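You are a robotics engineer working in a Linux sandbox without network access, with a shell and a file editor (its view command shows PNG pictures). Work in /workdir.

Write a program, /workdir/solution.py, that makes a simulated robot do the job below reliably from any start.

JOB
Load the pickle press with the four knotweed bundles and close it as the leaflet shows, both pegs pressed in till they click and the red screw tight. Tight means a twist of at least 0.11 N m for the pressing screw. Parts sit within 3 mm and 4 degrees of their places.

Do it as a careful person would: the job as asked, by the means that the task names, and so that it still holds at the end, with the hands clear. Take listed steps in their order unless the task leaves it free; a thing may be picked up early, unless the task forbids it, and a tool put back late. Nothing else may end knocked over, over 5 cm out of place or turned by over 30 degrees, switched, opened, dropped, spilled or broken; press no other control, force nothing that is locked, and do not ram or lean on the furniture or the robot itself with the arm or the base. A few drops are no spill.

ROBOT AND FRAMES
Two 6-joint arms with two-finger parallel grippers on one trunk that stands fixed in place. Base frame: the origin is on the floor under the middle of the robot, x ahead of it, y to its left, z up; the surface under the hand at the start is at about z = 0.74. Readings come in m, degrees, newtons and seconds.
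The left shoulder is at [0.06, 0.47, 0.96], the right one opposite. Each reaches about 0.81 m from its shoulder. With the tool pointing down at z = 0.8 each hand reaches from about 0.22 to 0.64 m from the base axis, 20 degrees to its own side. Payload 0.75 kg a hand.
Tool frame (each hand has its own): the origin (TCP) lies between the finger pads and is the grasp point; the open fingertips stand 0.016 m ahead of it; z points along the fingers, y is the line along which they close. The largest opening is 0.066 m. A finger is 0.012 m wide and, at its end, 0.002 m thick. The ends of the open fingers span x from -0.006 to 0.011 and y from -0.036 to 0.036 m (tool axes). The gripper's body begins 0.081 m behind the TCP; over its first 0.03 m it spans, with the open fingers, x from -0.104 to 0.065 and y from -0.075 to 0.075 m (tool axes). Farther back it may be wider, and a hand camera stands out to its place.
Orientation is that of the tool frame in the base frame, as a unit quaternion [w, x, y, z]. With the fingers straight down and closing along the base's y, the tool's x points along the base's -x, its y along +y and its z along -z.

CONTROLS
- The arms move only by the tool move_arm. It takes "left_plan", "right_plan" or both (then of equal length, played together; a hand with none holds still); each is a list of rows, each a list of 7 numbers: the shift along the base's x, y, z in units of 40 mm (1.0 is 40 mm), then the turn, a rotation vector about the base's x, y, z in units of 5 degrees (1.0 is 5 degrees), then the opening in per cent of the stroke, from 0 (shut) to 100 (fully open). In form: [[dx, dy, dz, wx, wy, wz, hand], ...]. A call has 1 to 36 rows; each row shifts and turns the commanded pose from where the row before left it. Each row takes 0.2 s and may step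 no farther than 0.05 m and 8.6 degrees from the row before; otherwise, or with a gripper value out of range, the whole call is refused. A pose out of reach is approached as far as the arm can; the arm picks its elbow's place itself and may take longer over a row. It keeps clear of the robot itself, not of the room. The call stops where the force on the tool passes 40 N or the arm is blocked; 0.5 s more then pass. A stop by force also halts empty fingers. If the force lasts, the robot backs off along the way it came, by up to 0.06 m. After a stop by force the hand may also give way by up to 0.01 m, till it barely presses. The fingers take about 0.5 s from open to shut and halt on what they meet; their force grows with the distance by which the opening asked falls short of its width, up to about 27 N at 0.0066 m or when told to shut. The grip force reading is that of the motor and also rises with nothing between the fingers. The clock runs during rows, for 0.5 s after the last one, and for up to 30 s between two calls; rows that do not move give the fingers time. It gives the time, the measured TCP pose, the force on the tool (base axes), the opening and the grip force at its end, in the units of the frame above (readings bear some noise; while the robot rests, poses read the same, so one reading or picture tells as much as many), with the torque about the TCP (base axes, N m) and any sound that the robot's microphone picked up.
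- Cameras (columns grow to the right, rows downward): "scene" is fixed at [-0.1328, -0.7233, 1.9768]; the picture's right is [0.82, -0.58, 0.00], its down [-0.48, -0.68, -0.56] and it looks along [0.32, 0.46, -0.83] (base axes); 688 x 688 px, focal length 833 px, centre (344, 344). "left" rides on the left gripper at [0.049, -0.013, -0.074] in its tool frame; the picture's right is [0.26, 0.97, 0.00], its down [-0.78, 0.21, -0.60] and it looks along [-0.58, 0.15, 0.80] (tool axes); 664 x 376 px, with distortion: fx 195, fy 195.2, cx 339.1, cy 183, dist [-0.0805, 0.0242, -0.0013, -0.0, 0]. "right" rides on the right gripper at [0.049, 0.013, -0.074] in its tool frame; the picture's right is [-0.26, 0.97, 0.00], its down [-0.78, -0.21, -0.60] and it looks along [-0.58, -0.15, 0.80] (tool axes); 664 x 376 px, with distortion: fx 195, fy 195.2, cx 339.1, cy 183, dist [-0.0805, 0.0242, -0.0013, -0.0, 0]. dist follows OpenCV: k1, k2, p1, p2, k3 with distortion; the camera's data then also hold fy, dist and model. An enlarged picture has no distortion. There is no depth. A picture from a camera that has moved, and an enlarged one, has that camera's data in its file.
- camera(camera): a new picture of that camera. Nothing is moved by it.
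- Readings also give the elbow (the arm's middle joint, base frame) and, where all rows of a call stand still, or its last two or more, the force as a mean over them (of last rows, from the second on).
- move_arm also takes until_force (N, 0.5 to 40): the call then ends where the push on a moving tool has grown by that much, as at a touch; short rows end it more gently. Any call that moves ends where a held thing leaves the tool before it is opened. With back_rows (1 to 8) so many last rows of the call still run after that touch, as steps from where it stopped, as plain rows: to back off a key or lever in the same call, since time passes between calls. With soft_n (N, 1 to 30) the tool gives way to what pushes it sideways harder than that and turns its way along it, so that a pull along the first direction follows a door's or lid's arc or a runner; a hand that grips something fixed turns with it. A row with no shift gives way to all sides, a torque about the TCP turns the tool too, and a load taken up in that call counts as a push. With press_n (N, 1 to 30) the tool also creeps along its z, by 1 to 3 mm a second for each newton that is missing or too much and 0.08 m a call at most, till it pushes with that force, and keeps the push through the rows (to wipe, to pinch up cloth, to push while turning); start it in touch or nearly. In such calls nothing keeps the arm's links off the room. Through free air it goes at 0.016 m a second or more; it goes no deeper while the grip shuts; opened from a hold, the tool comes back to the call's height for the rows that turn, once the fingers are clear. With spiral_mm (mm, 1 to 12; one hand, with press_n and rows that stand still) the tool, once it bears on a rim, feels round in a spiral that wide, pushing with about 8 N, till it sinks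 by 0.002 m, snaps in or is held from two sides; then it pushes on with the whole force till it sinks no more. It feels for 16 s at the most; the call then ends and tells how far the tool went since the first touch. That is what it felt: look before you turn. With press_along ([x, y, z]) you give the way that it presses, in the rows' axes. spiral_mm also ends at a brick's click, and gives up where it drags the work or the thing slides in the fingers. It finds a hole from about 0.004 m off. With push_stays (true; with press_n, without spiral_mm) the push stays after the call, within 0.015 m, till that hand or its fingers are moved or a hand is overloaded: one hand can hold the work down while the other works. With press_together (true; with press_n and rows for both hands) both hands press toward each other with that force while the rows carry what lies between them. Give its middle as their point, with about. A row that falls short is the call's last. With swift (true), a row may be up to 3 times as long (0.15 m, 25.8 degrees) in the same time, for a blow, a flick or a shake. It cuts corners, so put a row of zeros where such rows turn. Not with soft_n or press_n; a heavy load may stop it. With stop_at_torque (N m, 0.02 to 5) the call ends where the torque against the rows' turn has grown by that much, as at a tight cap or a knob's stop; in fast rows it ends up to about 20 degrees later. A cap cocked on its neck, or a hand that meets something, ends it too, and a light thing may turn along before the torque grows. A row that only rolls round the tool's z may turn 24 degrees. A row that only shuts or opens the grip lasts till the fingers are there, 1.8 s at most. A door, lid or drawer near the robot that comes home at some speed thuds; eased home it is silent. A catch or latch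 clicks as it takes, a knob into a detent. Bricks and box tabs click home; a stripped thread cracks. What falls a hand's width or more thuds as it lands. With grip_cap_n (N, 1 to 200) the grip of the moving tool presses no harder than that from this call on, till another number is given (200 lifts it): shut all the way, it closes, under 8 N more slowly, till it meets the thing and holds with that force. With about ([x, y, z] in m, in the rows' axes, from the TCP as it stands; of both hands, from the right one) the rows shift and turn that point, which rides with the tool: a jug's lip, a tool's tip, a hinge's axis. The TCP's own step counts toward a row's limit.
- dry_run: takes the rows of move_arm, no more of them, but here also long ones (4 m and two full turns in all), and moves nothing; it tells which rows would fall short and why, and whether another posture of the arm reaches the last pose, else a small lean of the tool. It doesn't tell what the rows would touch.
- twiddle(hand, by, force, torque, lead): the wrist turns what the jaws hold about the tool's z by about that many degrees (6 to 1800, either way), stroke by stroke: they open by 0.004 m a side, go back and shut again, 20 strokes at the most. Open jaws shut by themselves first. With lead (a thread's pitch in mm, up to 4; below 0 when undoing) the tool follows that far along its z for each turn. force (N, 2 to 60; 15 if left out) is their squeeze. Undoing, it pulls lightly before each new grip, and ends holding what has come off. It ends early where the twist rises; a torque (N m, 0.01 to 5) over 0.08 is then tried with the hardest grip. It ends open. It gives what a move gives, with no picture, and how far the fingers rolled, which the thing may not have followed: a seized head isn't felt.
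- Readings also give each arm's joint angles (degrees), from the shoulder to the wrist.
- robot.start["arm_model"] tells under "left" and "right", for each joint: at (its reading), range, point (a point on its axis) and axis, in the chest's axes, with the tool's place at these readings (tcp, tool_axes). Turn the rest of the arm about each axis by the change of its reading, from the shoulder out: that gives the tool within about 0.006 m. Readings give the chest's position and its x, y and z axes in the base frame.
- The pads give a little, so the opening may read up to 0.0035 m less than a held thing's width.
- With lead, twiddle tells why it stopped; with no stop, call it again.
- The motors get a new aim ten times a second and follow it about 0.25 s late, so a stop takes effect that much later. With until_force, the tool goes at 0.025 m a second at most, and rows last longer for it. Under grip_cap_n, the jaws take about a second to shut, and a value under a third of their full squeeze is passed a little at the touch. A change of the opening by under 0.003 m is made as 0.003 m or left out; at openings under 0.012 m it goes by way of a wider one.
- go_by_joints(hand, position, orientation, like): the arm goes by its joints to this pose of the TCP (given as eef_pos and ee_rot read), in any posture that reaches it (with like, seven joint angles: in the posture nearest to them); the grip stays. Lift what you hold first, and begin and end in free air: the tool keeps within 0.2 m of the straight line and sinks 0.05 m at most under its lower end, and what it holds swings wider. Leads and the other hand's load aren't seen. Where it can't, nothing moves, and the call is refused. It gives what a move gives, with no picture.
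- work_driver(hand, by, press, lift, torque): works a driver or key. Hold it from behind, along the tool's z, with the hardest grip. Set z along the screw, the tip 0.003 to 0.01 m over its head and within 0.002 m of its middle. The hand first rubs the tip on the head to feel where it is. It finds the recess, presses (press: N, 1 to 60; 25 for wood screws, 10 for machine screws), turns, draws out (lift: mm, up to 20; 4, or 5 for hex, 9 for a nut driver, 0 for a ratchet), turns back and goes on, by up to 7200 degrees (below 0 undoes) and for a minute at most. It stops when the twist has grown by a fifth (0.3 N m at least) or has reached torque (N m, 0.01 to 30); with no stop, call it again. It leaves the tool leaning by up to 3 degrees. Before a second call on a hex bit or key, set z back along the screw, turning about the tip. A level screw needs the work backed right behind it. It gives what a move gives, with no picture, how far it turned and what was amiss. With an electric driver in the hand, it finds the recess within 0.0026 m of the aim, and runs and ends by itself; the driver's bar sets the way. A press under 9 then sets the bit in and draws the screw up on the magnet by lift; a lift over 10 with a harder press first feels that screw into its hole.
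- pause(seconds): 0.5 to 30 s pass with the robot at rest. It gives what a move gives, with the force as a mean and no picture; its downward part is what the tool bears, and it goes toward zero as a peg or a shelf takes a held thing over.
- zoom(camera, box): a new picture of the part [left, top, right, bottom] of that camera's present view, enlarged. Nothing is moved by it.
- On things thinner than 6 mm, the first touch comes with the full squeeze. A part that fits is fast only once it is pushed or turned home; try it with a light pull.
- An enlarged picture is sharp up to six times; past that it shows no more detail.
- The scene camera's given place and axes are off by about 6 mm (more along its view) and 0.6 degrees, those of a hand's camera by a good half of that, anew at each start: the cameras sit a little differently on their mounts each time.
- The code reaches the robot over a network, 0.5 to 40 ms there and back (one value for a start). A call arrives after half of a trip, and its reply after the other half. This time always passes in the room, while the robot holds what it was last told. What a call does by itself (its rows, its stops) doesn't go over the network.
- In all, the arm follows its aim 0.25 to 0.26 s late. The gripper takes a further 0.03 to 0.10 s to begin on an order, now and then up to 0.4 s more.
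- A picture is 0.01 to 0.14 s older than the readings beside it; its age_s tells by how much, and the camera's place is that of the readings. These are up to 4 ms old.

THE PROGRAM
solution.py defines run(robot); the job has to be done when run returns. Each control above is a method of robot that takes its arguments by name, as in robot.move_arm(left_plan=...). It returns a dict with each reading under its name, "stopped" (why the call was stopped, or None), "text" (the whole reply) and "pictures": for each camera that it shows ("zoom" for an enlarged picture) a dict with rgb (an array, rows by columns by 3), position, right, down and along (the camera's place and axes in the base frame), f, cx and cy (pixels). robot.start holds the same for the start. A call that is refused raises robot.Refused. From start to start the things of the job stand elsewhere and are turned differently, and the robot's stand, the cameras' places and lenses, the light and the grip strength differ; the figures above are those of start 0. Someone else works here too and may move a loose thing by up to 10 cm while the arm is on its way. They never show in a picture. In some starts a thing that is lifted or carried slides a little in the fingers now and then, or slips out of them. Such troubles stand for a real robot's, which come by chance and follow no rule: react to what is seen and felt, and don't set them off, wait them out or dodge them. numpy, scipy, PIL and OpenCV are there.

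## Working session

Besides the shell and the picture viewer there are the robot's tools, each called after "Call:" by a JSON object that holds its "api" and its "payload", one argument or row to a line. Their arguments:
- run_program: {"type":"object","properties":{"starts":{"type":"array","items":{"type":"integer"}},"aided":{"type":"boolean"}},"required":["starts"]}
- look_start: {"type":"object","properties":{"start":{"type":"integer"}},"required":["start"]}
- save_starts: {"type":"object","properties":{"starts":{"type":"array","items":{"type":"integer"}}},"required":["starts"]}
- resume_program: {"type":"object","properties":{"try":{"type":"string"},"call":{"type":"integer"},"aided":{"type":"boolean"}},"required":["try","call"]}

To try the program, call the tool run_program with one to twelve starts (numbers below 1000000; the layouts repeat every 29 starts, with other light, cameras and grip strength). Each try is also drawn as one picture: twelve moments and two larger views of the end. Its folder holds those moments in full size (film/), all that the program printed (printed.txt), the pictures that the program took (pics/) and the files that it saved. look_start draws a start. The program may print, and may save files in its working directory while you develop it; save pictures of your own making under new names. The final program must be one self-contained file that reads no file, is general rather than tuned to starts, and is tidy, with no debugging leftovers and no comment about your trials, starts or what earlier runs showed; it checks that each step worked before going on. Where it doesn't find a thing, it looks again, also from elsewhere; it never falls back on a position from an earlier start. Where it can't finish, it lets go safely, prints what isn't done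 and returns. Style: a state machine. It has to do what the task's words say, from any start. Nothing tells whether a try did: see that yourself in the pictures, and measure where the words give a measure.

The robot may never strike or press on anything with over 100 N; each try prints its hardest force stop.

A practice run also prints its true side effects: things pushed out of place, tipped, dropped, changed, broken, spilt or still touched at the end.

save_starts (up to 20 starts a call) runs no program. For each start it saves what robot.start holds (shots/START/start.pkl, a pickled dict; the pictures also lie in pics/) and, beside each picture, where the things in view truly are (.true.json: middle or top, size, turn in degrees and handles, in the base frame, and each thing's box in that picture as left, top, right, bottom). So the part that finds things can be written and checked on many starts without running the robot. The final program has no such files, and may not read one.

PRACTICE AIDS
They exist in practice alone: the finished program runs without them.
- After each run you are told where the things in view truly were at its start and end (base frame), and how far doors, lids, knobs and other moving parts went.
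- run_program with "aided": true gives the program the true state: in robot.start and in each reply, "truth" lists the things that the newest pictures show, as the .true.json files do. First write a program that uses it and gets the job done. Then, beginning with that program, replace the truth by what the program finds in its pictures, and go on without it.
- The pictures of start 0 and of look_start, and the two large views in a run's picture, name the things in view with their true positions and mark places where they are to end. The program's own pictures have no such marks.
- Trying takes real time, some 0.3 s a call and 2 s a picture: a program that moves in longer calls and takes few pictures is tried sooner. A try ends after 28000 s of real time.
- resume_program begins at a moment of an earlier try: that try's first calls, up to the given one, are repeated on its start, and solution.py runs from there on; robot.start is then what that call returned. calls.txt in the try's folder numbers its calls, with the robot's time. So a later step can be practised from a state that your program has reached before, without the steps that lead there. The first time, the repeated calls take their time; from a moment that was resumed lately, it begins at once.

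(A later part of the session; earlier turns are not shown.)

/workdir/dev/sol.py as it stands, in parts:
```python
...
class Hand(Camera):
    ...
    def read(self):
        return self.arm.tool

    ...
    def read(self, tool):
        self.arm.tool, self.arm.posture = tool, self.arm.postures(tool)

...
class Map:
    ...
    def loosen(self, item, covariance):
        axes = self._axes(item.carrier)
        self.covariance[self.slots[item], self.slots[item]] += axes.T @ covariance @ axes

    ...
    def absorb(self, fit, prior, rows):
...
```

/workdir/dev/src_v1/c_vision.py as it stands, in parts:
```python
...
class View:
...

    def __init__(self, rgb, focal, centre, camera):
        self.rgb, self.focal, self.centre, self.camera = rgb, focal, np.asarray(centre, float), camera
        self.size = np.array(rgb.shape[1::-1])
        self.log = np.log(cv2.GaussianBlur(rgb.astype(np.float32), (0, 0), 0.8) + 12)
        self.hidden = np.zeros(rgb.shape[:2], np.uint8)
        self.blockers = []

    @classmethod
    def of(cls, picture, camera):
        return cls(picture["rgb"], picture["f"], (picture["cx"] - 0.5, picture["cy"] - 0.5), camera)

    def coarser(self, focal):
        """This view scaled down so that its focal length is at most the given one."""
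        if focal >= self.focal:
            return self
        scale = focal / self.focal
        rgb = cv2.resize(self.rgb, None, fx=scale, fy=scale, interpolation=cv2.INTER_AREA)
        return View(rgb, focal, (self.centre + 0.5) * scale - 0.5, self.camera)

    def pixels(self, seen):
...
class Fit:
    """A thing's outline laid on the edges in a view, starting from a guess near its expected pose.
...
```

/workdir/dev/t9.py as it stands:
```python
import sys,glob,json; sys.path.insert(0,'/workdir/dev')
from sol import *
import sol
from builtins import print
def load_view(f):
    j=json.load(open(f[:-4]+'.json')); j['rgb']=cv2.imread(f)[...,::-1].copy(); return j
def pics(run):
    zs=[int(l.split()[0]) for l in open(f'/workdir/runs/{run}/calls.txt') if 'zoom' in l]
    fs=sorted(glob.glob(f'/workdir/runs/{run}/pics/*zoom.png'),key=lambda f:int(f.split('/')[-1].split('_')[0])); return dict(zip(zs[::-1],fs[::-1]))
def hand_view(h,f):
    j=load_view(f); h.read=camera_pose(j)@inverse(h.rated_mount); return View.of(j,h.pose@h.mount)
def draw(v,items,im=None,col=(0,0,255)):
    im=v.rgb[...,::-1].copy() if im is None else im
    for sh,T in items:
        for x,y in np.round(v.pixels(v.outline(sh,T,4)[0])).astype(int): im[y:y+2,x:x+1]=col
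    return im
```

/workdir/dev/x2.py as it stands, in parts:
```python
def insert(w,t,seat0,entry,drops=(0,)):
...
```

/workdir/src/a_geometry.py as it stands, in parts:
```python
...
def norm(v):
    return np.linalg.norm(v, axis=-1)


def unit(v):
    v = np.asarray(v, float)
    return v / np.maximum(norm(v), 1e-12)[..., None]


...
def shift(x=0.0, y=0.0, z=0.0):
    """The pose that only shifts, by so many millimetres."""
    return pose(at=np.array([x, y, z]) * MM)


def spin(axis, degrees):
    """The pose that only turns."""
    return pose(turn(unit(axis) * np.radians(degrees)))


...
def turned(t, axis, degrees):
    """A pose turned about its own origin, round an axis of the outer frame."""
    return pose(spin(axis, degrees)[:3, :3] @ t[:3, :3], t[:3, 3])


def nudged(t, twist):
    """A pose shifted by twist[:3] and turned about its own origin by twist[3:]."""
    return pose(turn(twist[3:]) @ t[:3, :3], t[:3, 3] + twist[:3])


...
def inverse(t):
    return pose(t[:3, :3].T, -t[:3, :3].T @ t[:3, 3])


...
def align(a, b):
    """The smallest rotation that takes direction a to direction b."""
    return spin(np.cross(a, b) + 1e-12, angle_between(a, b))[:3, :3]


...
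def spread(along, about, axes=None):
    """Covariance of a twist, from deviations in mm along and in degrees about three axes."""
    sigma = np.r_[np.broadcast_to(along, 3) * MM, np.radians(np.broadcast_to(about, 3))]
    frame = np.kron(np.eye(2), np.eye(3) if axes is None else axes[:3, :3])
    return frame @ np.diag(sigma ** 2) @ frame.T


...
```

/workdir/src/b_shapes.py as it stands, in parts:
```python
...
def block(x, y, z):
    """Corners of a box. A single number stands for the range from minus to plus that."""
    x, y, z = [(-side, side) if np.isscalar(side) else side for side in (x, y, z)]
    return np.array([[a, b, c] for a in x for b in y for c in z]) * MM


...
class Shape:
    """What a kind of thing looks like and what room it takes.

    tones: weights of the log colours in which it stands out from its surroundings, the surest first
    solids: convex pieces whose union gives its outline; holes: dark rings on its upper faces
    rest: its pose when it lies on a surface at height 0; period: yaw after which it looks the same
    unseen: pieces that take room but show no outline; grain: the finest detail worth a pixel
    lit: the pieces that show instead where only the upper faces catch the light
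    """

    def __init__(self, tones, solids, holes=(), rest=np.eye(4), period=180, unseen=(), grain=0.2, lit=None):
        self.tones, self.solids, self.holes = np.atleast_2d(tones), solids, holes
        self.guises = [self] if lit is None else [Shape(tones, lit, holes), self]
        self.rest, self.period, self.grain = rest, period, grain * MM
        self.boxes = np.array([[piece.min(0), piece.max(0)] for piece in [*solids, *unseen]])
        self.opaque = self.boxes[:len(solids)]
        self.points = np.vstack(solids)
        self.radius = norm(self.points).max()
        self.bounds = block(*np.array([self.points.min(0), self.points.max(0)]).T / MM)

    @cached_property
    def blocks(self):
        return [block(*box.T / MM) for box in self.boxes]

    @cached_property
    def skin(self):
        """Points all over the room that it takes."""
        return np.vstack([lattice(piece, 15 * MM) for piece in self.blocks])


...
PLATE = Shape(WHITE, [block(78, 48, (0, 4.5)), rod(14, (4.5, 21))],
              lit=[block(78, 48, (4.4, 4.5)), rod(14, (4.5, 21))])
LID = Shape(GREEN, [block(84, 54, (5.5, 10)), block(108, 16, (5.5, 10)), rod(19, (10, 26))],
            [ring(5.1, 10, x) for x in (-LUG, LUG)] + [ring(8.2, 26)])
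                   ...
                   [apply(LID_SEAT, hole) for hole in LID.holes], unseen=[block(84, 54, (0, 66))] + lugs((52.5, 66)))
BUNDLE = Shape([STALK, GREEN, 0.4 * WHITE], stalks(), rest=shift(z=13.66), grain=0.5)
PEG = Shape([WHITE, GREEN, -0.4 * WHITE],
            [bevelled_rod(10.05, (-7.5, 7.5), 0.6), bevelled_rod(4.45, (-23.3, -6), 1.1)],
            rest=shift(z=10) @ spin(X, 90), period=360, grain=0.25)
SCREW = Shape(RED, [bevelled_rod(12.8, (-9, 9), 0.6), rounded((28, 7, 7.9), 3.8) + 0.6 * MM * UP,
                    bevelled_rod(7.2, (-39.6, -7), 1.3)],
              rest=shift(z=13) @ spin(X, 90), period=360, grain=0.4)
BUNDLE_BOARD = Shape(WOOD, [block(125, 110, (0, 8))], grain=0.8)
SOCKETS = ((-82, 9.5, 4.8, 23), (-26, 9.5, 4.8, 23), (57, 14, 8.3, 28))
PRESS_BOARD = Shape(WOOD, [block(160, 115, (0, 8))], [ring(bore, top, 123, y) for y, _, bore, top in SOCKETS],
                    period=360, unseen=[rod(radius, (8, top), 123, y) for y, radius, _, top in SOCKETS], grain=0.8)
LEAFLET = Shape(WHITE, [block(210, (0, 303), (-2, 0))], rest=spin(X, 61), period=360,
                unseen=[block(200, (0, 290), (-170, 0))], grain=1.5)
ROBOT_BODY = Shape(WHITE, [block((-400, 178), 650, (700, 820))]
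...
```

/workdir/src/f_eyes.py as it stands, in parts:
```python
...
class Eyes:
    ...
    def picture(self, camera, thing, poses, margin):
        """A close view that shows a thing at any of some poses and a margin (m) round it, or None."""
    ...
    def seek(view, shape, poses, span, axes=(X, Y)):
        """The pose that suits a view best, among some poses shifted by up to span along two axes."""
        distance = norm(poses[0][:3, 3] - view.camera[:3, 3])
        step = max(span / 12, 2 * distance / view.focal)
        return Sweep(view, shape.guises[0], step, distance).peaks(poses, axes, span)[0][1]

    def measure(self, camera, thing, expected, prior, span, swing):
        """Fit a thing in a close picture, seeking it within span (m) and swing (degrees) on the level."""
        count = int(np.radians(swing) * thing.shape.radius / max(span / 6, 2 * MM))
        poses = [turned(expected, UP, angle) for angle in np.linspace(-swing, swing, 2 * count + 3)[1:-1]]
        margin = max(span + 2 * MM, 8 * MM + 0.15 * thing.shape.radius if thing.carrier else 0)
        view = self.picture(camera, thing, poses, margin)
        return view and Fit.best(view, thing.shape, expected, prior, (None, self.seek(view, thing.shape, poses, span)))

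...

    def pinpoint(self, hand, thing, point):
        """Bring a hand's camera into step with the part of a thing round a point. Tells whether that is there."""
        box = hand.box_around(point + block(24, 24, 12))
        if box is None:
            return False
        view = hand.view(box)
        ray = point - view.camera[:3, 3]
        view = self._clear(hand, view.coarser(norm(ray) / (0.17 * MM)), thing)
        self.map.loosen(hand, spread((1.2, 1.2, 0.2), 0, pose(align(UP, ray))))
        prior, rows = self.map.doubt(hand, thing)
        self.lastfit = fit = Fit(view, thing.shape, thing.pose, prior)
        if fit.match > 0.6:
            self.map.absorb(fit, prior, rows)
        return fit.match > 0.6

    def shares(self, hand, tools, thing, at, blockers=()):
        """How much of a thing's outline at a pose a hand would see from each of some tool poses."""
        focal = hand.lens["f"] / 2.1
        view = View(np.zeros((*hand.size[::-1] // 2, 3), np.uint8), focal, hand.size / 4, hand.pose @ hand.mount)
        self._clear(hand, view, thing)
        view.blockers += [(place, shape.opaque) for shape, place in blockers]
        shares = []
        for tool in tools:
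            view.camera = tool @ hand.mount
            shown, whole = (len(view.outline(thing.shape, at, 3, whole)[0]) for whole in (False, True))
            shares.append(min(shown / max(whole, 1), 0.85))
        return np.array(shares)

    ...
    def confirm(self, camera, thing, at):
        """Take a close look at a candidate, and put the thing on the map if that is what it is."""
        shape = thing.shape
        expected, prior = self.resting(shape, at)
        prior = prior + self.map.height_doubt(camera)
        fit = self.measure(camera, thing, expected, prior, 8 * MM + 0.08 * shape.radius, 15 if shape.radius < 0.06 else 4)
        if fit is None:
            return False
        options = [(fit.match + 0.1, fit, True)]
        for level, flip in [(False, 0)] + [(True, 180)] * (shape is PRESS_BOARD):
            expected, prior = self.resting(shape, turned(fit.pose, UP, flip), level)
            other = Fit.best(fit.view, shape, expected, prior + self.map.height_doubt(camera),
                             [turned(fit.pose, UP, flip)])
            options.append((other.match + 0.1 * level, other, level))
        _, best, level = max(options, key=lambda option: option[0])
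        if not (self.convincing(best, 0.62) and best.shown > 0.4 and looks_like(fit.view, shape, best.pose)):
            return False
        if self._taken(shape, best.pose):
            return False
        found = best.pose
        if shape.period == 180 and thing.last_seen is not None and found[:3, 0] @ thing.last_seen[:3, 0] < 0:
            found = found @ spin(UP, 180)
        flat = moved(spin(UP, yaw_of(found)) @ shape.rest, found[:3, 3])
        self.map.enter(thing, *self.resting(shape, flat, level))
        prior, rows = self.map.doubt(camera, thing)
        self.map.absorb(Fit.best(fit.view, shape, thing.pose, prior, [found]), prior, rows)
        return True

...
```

View /workdir/dev/m.png

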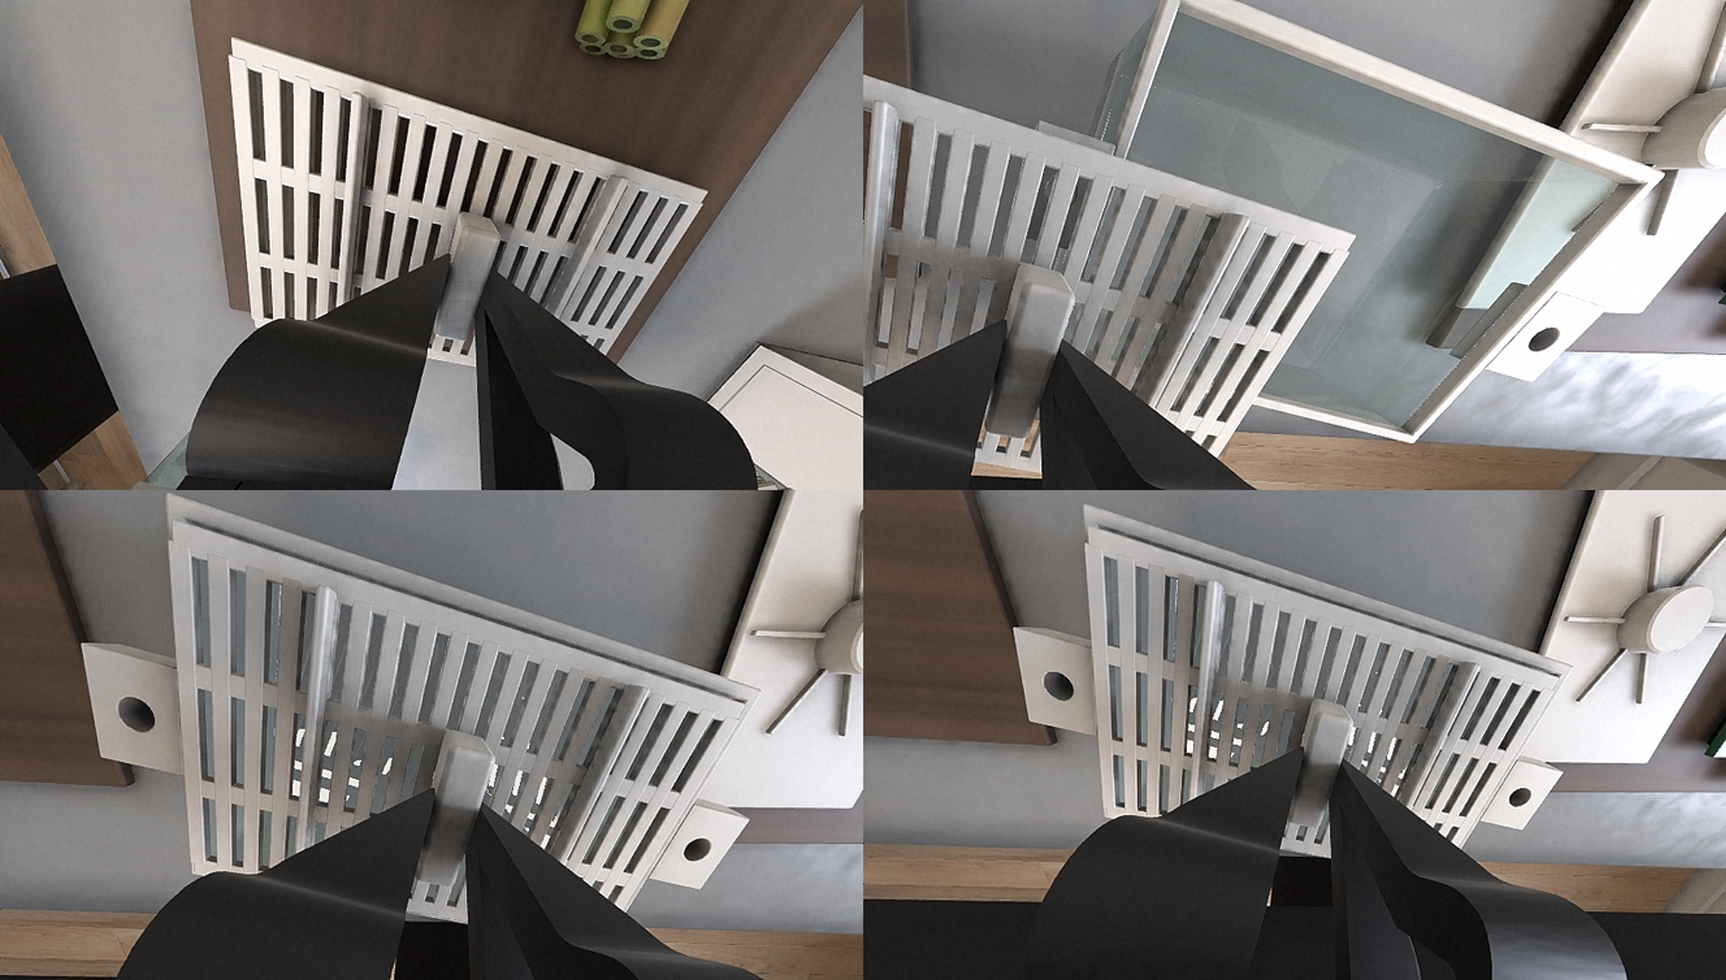

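```bash
cd /workdir/runs/043_start4; ls v | grep bundle | tr '\n' ' ' | cut -c1-1800; echo; grep -E "measure (left|right) bundle|SIGHT|REVIEW|TOOK|PRINT" dev.txt | awk -F'[][ ]' '$2>135 && $2<260' | cut -c1-140 | sed 's/ measure //'
```

```text
0017_scene_bundle_board.jpg 0025_scene_bundle.jpg 0026_scene_bundle.jpg 0027_scene_bundle.jpg 0028_scene_bundle.jpg 0138_left_bundle.jpg 0142_left_bundle.jpg 0145_left_bundle.jpg 0148_left_bundle.jpg 0158_right_bundle.jpg 0159_left_bundle.jpg 0165_right_bundle.jpg 0166_left_bundle.jpg 0170_right_bundle.jpg 0171_left_bundle.jpg 0177_right_bundle.jpg 0178_left_bundle.jpg 0184_right_bundle.jpg 0185_left_bundle.jpg 0190_left_bundle.jpg 0192_left_bundle.jpg 0202_right_bundle.jpg 0203_left_bundle.jpg 0207_right_bundle_BAD.jpg 0208_left_bundle.jpg 0212_right_bundle.jpg 0213_left_bundle.jpg 0217_right_bundle.jpg 0218_left_bundle.jpg 0225_right_bundle.jpg 0226_left_bundle.jpg 0233_right_bundle.jpg 0234_left_bundle.jpg 0238_right_bundle.jpg 0239_left_bundle.jpg 0244_left_bundle.jpg 0253_left_bundle.jpg 0255_right_bundle.jpg 0259_left_bundle.jpg 0262_left_bundle.jpg 0267_left_bundle.jpg 0270_left_bundle.jpg 0280_right_bundle.jpg 0281_left_bundle.jpg 0283_left_bundle.jpg 0292_right_bundle.jpg 0293_left_bundle.jpg 0297_right_bundle.jpg 0298_left_bundle.jpg 0303_left_bundle.jpg 0310_left_bundle.jpg 0312_right_bundle.jpg 0317_left_bundle.jpg 0321_left_bundle.jpg 0326_left_bundle.jpg 0329_left_bundle.jpg 0339_right_bundle.jpg 0340_left_bundle.jpg 0344_right_bundle_BAD.jpg 0345_left_bundle.jpg 0350_left_bundle.jpg 0357_left_bundle.jpg 0359_right_bundle.jpg 0408_right_bundle.jpg 0503_right_bundle.jpg 0598_right_bundle.jpg 0646_right_bundle.jpg 0741_right_bundle.jpg 0836_right_bundle.jpg 0978_right_bundle.jpg 1026_right_bundle.jpg 

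[138 194] left bundle span 16/4 match 0.89 shown 1.00 surp 0.9 [ 2.5  2.7 -0.8  0.7 -0.1 -0.3] err [ 1.9  3.3 -1.1] yaw -0.0
[142 200] left bundle span 4/2 match 0.89 shown 1.00 surp 0.9 [ 0.3  0.6 -0.5 -0.1  0.3 -0. ] err [ 0.3  1.3 -0.8] yaw 0.1
[145 204] left bundle span 3/1 match 0.91 shown 0.94 surp 1.0 [ 0.2  0.3 -0.7 -0.3  0.2  0. ] err [ 0.4  1.1 -1. ] yaw 0.1
[148 206] left bundle span 4/6 match 0.77 shown 0.71 surp 2.4 [ 0.7  0.  -0.6 -3.7 -0.6 -0.1] err [-0.2  1.7 -1.2] yaw -0.3
[148 206] TOOK bundle left yaw lean roll 90 0 23 cost 3.9
[158 223] right bundle span 11/2 match 0.59 shown 0.51 surp 1.8 [ 0.6  2.5  0.4 -0.4 -0.8  0.2] err [ 0.2  4.  -0.8] yaw 0.8
[159 223] left bundle span 3/2 match 0.78 shown 0.68 surp 1.6 [-0.2  0.6 -1.3 -0.6  0.4  0.2] err [-0.7  2.4 -1.4] yaw 0.8
[159 223] SIGHT bundle [61.1 -1.2 96.1] yaw 0.1 tilt 1.3 TRUE [60.2 -0.5 97. ] yaw 0 tilt 4
[165 230] right bundle span 10/2 match 0.52 shown 0.47 surp 0.9 [ 1.4  2.3 -1.4  0.  -0.1 -0. ] err [ 0.5  5.1 -2.1] yaw -0.1
[166 230] left bundle span 3/4 match 0.71 shown 0.63 surp 1.7 [ 0.3 -1.1  1.6  0.5  0.5  1.6] err [-1.1  1.5  2.4] yaw -3.1
[166 230] SIGHT bundle [57.6  0.4 88. ] yaw -2.9 tilt 5.0 TRUE [57.1 -0.1 87. ] yaw 1 tilt 3
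[170 233] right bundle span 10/2 match 0.81 shown 0.45 surp 1.8 [ 2.8  5.3 -3.1  0.   0.  -0.1] err [ 1.2  7.2 -2.5] yaw -3.4
[171 233] left bundle span 3/2 match 0.72 shown 0.61 surp 1.0 [ 0.6 -0.3  0.9  0.   0.1  0.3] err [-0.7  1.8  1.7] yaw -3.0
[171 233] SIGHT bundle [58.8 -0.8 86.4] yaw 0.2 tilt 0.4 TRUE [58.2 -0.9 86. ] yaw 4 tilt 3
[177 240] right bundle span 10/2 match 0.64 shown 0.44 surp 1.0 [ 0.3  1.9 -1.   0.1  0.1 -0. ] err [-0.4  3.7  0.5] yaw -2.4
[178 240] left bundle span 3/2 match 0.69 shown 0.62 surp 1.5 [ 0.4 -0.6  1.   0.1 -0.2 -0.5] err [-0.5  1.4  2.5] yaw -2.9
[178 240] SIGHT bundle [58.7 -1.  87.1] yaw -0.4 tilt 0.5 TRUE [58.2 -0.9 86. ] yaw 3 tilt 3
[184 247] right bundle span 10/2 match 0.71 shown 0.48 surp 1.6 [ 1.2  4.2 -2.4  0.1 -0.   0. ] err [ 0.5  5.5 -1.5] yaw -3.1
[185 247] left bundle span 3/2 match 0.67 shown 0.64 surp 1.5 [ 0.5 -0.6  1.   0.2 -0.1 -0.4] err [-0.5  0.9  2.8] yaw -3.5
[185 247] SIGHT bundle [59.1 -0.9 86.4] yaw -0.1 tilt 0.3 TRUE [59.2 -0.7 85. ] yaw 4 tilt 3
[190 254] left bundle span 3/1 match 0.56 shown 0.63 surp 2.0 [ 0.9 -0.9  1.  -0.  -0.   0.1] err [-1.3  1.7  3. ] yaw -3.0
[190 254] PRINT Trying to lay the four bundles on the grid: the bundle is askew
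[192 257] left bundle span 3/2 match 0.78 shown 0.68 surp 2.6 [ 0.7 -1.2  0.7 -0.2  0.2 -0.2] err [-0.5  2.9 -1.2] yaw 0.7
[202 272] right bundle span 11/2 match 0.44 shown 0.62 surp 2.6 [-2.9  3.7  0.3  0.  -0.9  0.2] err [-2.6  5.5 -0.9] yaw 0.7
[203 272] left bundle span 6/8 match 0.64 shown 0.63 surp 1.1 [ 0.1  1.  -0.9 -0.6  0.3 -0. ] err [-2.3  3.2 -0.8] yaw 0.4
[203 272] SIGHT bundle [60.9 -0.  93.8] yaw 0.2 tilt 1.4 TRUE [58.8  1.3 96. ] yaw 0 tilt 5
[207 275] right bundle span 10/2 match 0.54 shown 0.55 surp 2.8 [-3.2  3.9 -0.3 -0.3 -0.8  0.1] err [-3.1  6.5 -2.5] yaw 0.6
[208 275] left bundle span 3/2 match 0.82 shown 0.70 surp 0.5 [-0.1  0.1 -0.2 -0.3  0.3 -0. ] err [ 0.   2.6 -2.5] yaw 0.4
[208 275] SIGHT bundle [58.9 -1.3 86.2] yaw -0.1 tilt 0.5 TRUE [57.1 -0.1 89. ] yaw 0 tilt 4
[212 278] right bundle span 10/2 match 0.45 shown 0.52 surp 3.4 [-3.3  3.9  0.1 -0.6 -0.7  0.1] err [-2.6  6.  -2.5] yaw 0.7
[213 278] left bundle span 5/7 match 0.72 shown 0.63 surp 0.7 [ 0.7 -0.9  0.9 -0.2  0.2 -0.1] err [-0.1  1.   0.1] yaw -1.4
[213 278] SIGHT bundle [58.2 -0.2 89.3] yaw -1.9 tilt 5.0 TRUE [57.9  1.1 90. ] yaw 0 tilt 4
[217 281] right bundle span 10/2 match 0.58 shown 0.57 surp 0.7 [-1.2  1.6 -1.2  0.4 -0.1 -0. ] err [-1.5  3.3 -1.3] yaw -1.4
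[218 281] left bundle span 5/7 match 0.64 shown 0.62 surp 1.2 [ 1.1  0.3 -0.2 -0.4 -1.4 -2. ] err [-1.9  3.2 -0.7] yaw 0.3
[218 281] SIGHT bundle [60.   1.  85.7] yaw 1.8 tilt 1.2 TRUE [58.1  0.1 87. ] yaw 2 tilt 2
[225 290] right bundle span 10/2 match 0.77 shown 0.52 surp 1.7 [-3.2  4.5 -2.8  0.6 -0.1  0. ] err [-5.8  7.1 -3.6] yaw 0.3
[226 290] left bundle span 3/2 match 0.67 shown 0.63 surp 0.4 [ 0.3 -0.1  0.4 -0.2 -0.   0. ] err [-2.4  2.7 -0.3] yaw 0.3
[226 290] SIGHT bundle [58.9 -0.7 86.9] yaw -0.2 tilt 0.3 TRUE [57.5 -2.1 88. ] yaw 0 tilt 3
[233 298] right bundle span 10/2 match 0.79 shown 0.52 surp 1.9 [-3.7  4.8 -3.3  0.4 -0.  -0. ] err [-6.4  7.8 -4.5] yaw 0.4
[234 298] left bundle span 3/2 match 0.71 shown 0.64 surp 0.3 [ 0.1 -0.1  0.2 -0.2  0.1 -0. ] err [-2.7  3.  -1. ] yaw 0.4
[234 298] SIGHT bundle [58.1 -0.5 86.4] yaw -0.1 tilt 0.1 TRUE [56.5 -2.3 88. ] yaw 0 tilt 4
[238 301] right bundle span 10/1 match 0.79 shown 0.52 surp 2.0 [-3.9  5.3 -3.5  0.3  0.  -0. ] err [-6.3  8.1 -4.1] yaw 0.4
[239 301] left bundle span 3/1 match 0.68 shown 0.66 surp 0.4 [ 0.3 -0.1  0.3 -0.1 -0.   0. ] err [-2.3  2.7 -0.3] yaw 0.5
[239 301] SIGHT bundle [58.9 -0.9 87. ] yaw -0.1 tilt 0.3 TRUE [57.5 -2.1 88. ] yaw 0 tilt 4
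[244 308] left bundle span 3/1 match 0.63 shown 0.64 surp 2.4 [ 0.7 -1.1  0.9 -0.  -0.1 -0.1] err [-2.   3.5  0.3] yaw -0.3
[253 321] left bundle span 5/5 match 0.92 shown 1.01 surp 1.5 [ 0.9 -0.4 -1.8 -0.1 -0.  -0.3] err [-1.6  2.3 -1.8] yaw 0.3
[255 321] right bundle span 10/2 match 0.84 shown 0.77 surp 0.8 [ 0.3  0.5 -0.6 -0.1  0.1 -0.2] err [-0.7  2.6 -0.8] yaw 0.1
[255 321] REVIEW bundle [60.3 -1.8 21.4] yaw -0.3 tilt 0.1 TRUE [59.4 -1.7 22. ] yaw 0 tilt 0
[259 352] left bundle span 16/4 match 0.84 shown 1.00 surp 0.5 [ 0.6  1.9  0.9  0.3  0.1 -0.1] err [0.6 3.  0.6] yaw -0.0
```

```bash
cd /workdir/runs/043_start4; python3 - <<'E'
import sys; sys.path.insert(0,'/workdir/dev')
from t9 import *
P=pics('043_start4')
a=[]
for c in (145,148,159,190,253,170):
    im=cv2.imread(P[c]); a.append(im)
b=[cv2.imread(f) for f in ('v/0145_left_bundle.jpg','v/0148_left_bundle.jpg','v/0190_left_bundle.jpg')]
b=[cv2.resize(x,(664,377),interpolation=cv2.INTER_CUBIC) for x in b]
cv2.imwrite('/workdir/dev/m.png',np.vstack([np.hstack(a[:3]),np.hstack(a[3:]),np.hstack(b)]))
E
```

```text
(no output)
```

View /workdir/dev/m.png

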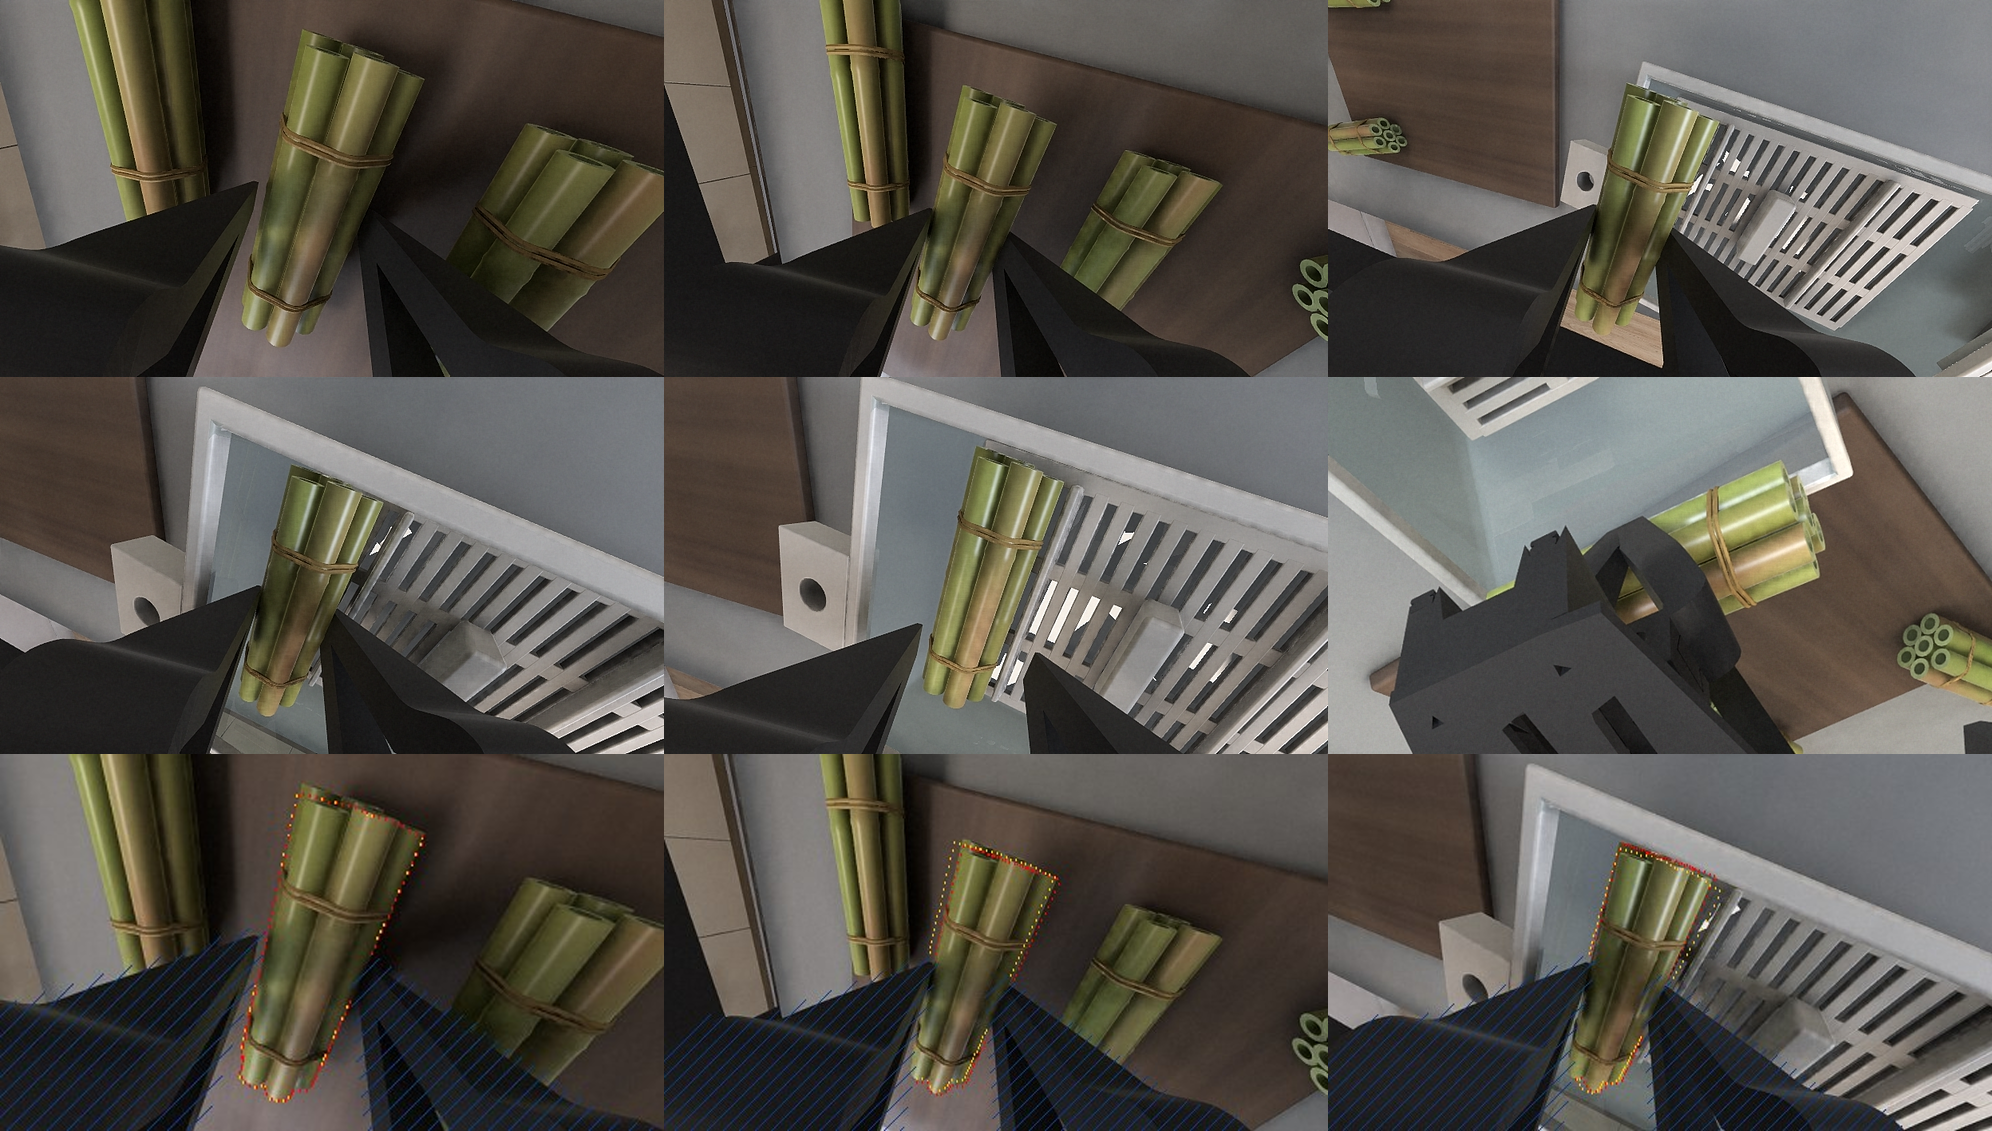

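```bash
cd /workdir/runs/043_start4; grep -E "measure (left|right) tub" dev.txt | awk '{printf "%s %s m%s s%s | ", $1,$4,$9,$11}' ; python3 - <<'E'
import sys; sys.path.insert(0,'/workdir/dev')
from t9 import *
P=pics('043_start4')
a=[cv2.imread(P[c]) for c in (150,200,331,337,252,356)]
cv2.imwrite('/workdir/dev/m.png',np.vstack([np.hstack(a[:3]),np.hstack(a[3:])]))
E
```

```text
[39 left m0.99 s0.83 | [43 left m0.90 s0.61 | [47 left m0.87 s0.47 | [50 left m0.82 s0.24 | [52 left m0.99 s0.22 | [55 left m0.99 s0.23 | [63 left m0.91 s0.94 | [78 right m0.99 s1.00 | [80 left m0.93 s0.63 | [84 right m0.96 s0.61 | [85 left m0.94 s0.24 | [89 right m0.99 s0.60 | [90 left m1.00 s0.16 | [96 right m0.99 s0.70 | [97 left m0.95 s0.31 | [101 right m0.99 s0.61 | [102 left m0.93 s0.21 | [109 right m0.99 s0.61 | [110 left m1.00 s0.16 | [117 right m0.97 s0.71 | [118 left m0.94 s0.30 | [133 left m0.94 s0.66 | [150 right m0.98 s0.94 | [152 left m0.95 s0.78 | [156 right m0.95 s0.80 | [157 left m0.97 s0.46 | [163 right m0.90 s0.71 | [164 left m1.00 s0.43 | [168 right m0.92 s0.71 | [169 left m0.96 s0.43 | [175 right m0.94 s0.71 | [176 left m0.96 s0.44 | [182 right m0.93 s0.71 | [183 left m0.96 s0.42 | [194 right m0.94 s0.68 | [196 left m0.98 s0.78 | [200 right m0.97 s0.68 | [201 left m0.98 s0.45 | [205 right m0.97 s0.63 | [206 left m0.99 s0.40 | [210 right m0.97 s0.63 | [211 left m1.00 s0.40 | [215 right m0.97 s0.62 | [216 left m1.00 s0.41 | [223 right m0.97 s0.63 | [224 left m1.00 s0.44 | [231 right m0.96 s0.63 | [232 left m0.99 s0.44 | [236 right m0.95 s0.64 | [237 left m0.99 s0.44 | [252 left m0.97 s0.50 | [254 right m0.92 s0.64 | [272 right m0.64 s0.89 | [274 left m0.99 s0.70 | [278 right m0.57 s0.65 | [279 left m0.99 s0.46 | [285 right m0.78 s0.73 | [287 left m0.99 s0.70 | [290 right m0.85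 s0.71 | [291 left m0.99 s0.48 | [295 right m0.84 s0.70 | [296 left m0.99 s0.43 | [309 left m1.00 s0.52 | [311 right m0.95 s0.75 | [331 right m0.66 s0.80 | [333 left m0.99 s0.84 | [337 right m0.66 s0.55 | [338 left m0.96 s0.62 | [342 right m0.65 s0.57 | [343 left m0.96 s0.60 | [356 left m0.94 s0.60 | [358 right m0.67 s0.62 | 
```

View /workdir/dev/m.png

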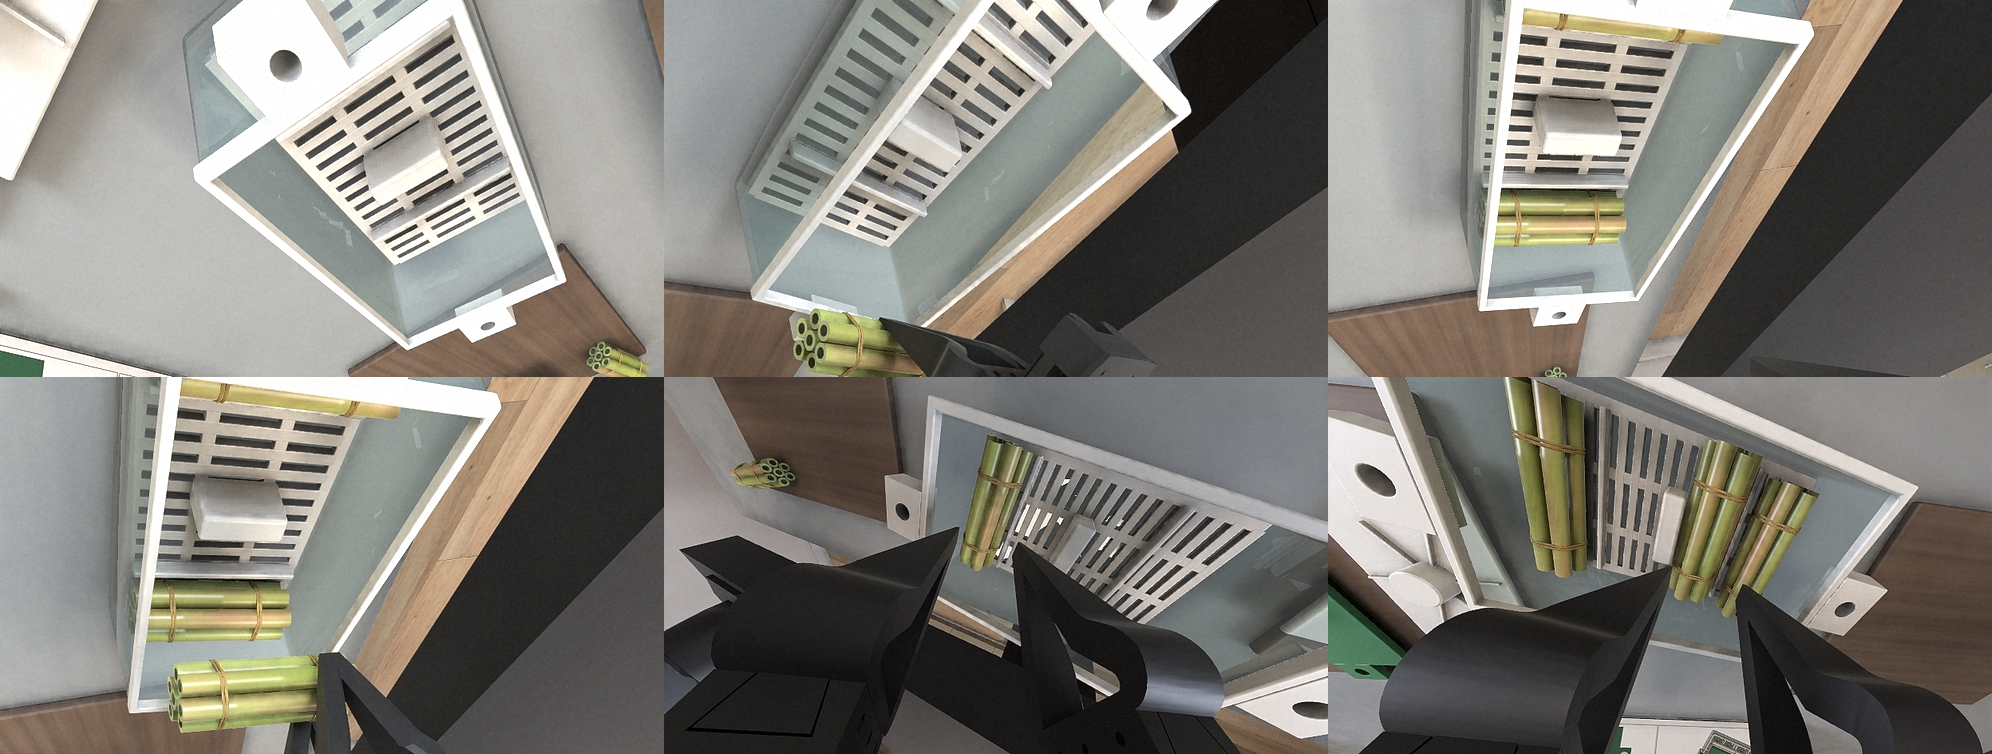

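```bash
cd /workdir; rm -rf dev/src_v2; cp -r src dev/src_v2; python3 - <<'E'
import re
def sub(f,a,b,n=1):
    s=open(f).read(); assert s.count(a)>=1,(f,a); open(f,'w').write(s.replace(a,b,n))
f='src/b_shapes.py'
sub(f,'''    lit: the pieces that show instead where only the upper faces catch the light
    """

    def __init__(self, tones, solids, holes=(), rest=np.eye(4), period=180, unseen=(), grain=0.2, lit=None):
''','''    lit: the pieces that show instead where only the upper faces catch the light
    fair: the share of its outline that lies on edges in a fair picture
    """

    def __init__(self, tones, solids, holes=(), rest=np.eye(4), period=180, unseen=(), grain=0.2, lit=None, fair=0.88):
''')
sub(f,"self.rest, self.period, self.grain = rest, period, grain * MM","self.rest, self.period, self.grain, self.fair = rest, period, grain * MM, fair")
sub(f,"rest=shift(z=13.66), grain=0.5)","rest=shift(z=13.66), grain=0.65, fair=0.75)")
sub(f,"period=360, grain=0.25)","period=360, grain=0.25, fair=0.75)")
sub(f,"period=360, grain=0.4)","period=360, grain=0.4, fair=0.8)")
sub(f,"[block(125, 110, (0, 8))], grain=0.8)","[block(125, 110, (0, 8))], grain=0.8, fair=0.8)")
sub(f,"for y, radius, _, top in SOCKETS], grain=0.8)","for y, radius, _, top in SOCKETS],\n                    grain=0.8, fair=0.8)")
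sub(f,"(-170, 0))], grain=1.5)","(-170, 0))], grain=1.5, fair=0.8)")

f='src/c_vision.py'
sub(f,'''    @classmethod
    def best(cls, view, shape, expected, prior, guesses=(None,)):
        fits = [cls(view, guise, expected, prior, guess) for guise in shape.guises for guess in guesses]
        return max(fits, key=lambda fit: fit.match - 0.01 * fit.surprise)
''','''    def merit(self):
        return self.match - 0.01 * self.surprise - 0.8 * max(0.25 - self.shown, 0)

    @classmethod
    def best(cls, view, shape, expected, prior, guesses=(None,)):
        return max((cls(view, guise, expected, prior, guess) for guise in shape.guises for guess in guesses),
                   key=cls.merit)
''')

f='src/f_eyes.py'
s=open(f).read()
a=s.index('    def measure(self'); b=s.index('    def pinpoint(')
s=s[:a]+'''    def scatter(self, view, shape, expected, prior):
        """A few poses that suit a view, out of many that are spread over a prior."""
        ray = unit(expected[:3, 3] - view.camera[:3, 3])
        twists = np.random.default_rng(0).multivariate_normal(np.zeros(6), 2 * prior, (3, 16))
        twists[..., :3] = (twists[..., :3] @ ray)[..., None] * ray
        span = np.clip(3 * np.sqrt(np.linalg.eigvalsh(prior[:3, :3])[-1]), 6 * MM, 0.04)
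        return [self.seek(view, shape, [nudged(expected, twist) for twist in group], span, align(UP, ray).T[:2])
                for group in twists]

    def measure(self, camera, thing, expected, prior, span, swing):
        """Fit a thing in a close picture, seeking it within span (m) and swing (degrees) on the level."""
        shape = thing.shape
        count = int(np.radians(swing) * shape.radius / max(span / 6, 2 * MM))
        poses = [turned(expected, UP, angle) for angle in np.linspace(-swing, swing, 2 * count + 3)[1:-1]]
        view = self.picture(camera, thing, poses, max(span + 2 * MM, 8 * MM + 0.15 * shape.radius))
        return view and Fit.best(view, shape, expected, prior, (None, self.seek(view, shape, poses, span)))

    @staticmethod
    def convincing(fit, shape):
        return fit is not None and fit.merit() >= shape.fair - 0.23 and fit.shown >= 0.06 and fit.surprise < 6

    def _astray(self, view, thing, prior):
        """How far a thing may have slid or tipped unnoticed, and where a view suggests that it is then."""
        shape, at = thing.shape, thing.pose
        if isinstance(thing.carrier, Hand):
            tool, swivel = thing.carrier.pose, shape in (PLATE, LID)
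            pinch, slide = tool @ shift(2.6, 0, 10), 4 + 0.1 * norm(thing.local[:3, 3]) / MM
            poses = [pinch @ spin(Y, pitch) @ inverse(pinch) @ at @ spin(UP, yaw)
                     for pitch in range(-18, 19, 6) for yaw in (range(-20, 21, 5) if swivel else [0])]
            return (spread((slide, 0.6, slide), (1.5, 8, 1.5), tool) + spread(0, (0, 0, 8 * swivel), at),
                    [self.seek(view, shape, group, 9 * MM, tool[:3, ::2].T[:2]) for group in (poses, [at])])
        if thing.carrier and shape is SCREW:
            return spread(3, (3, 3, 40)), [self.seek(view, shape, [turned(at, UP, yaw) for yaw in range(-90, 90, 6)], 8 * MM)]
        doubt = spread((4, 4, 5), (4, 4, 4))
        return doubt, self.scatter(view, shape, at, prior + doubt)

    def observe(self, camera, thing):
        """Look for a thing where the map has it, and correct the map. Tells whether it is there."""
        shape = thing.shape
        for _ in range(2):
            prior, rows = self.map.doubt(camera, thing)
            span = np.clip(3 * np.sqrt(np.linalg.eigvalsh(prior[:2, :2])[-1]), 3 * MM, 0.05)
            swing = np.clip(3 * np.degrees(np.sqrt(prior[5, 5])), 1, 25)
            fit = self.measure(camera, thing, thing.pose, prior, span, swing)
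            if fit is None:
                return False
            if fit.match < shape.fair and thing.carrier is not camera:
                guesses = self.scatter(fit.view, shape, thing.pose, prior)
                fit = max(fit, Fit.best(fit.view, shape, thing.pose, prior, guesses), key=Fit.merit)
            if fit.match < shape.fair or fit.surprise > 3.5:
                doubt, guesses = self._astray(fit.view, thing, prior)
                other = Fit.best(fit.view, shape, thing.pose, prior + doubt, [fit.pose, *guesses])
                gain = other.merit() - fit.merit() + 0.1 * (fit.surprise > 3.5)
                if gain > 0.4 * (1 - shape.fair) + 0.03 and other.match > shape.fair - 0.1:
                    self.map.loosen(thing, doubt)
                    fit, prior = other, prior + doubt
            if not self.convincing(fit, shape):
                return False
            self.map.absorb(fit, prior, rows)
            if span < 0.4 * shape.radius:
                break
        return True

'''+s[b:]
s=s.replace("self.lastfit = fit = Fit(","fit = Fit(")
s=s.replace("if not (self.convincing(best, 0.62) and best.shown > 0.4 and","if not (best.match > 0.62 and best.shown > 0.4 and best.surprise < 6 and")
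s=s.replace("shares.append(min(shown / max(whole, 1), 0.85))","shares.append(min(shown / max(whole, 1), 0.92))")
open(f,'w').write(s)
E
grep -n "def stages" -A18 src/h_skills.py >/dev/null; cat dev/truths.py | head -30
```

```text
import json
def th(s):
    o={}
    for c in('scene','left','right'):
        d=json.load(open(f'/workdir/shots/{s}/pics/000_{c}.true.json'))
        if isinstance(d,dict): d=d['things']
        for t in d: o[(t['name'],tuple(t['centre']))]=t
    return list(o.values())
```

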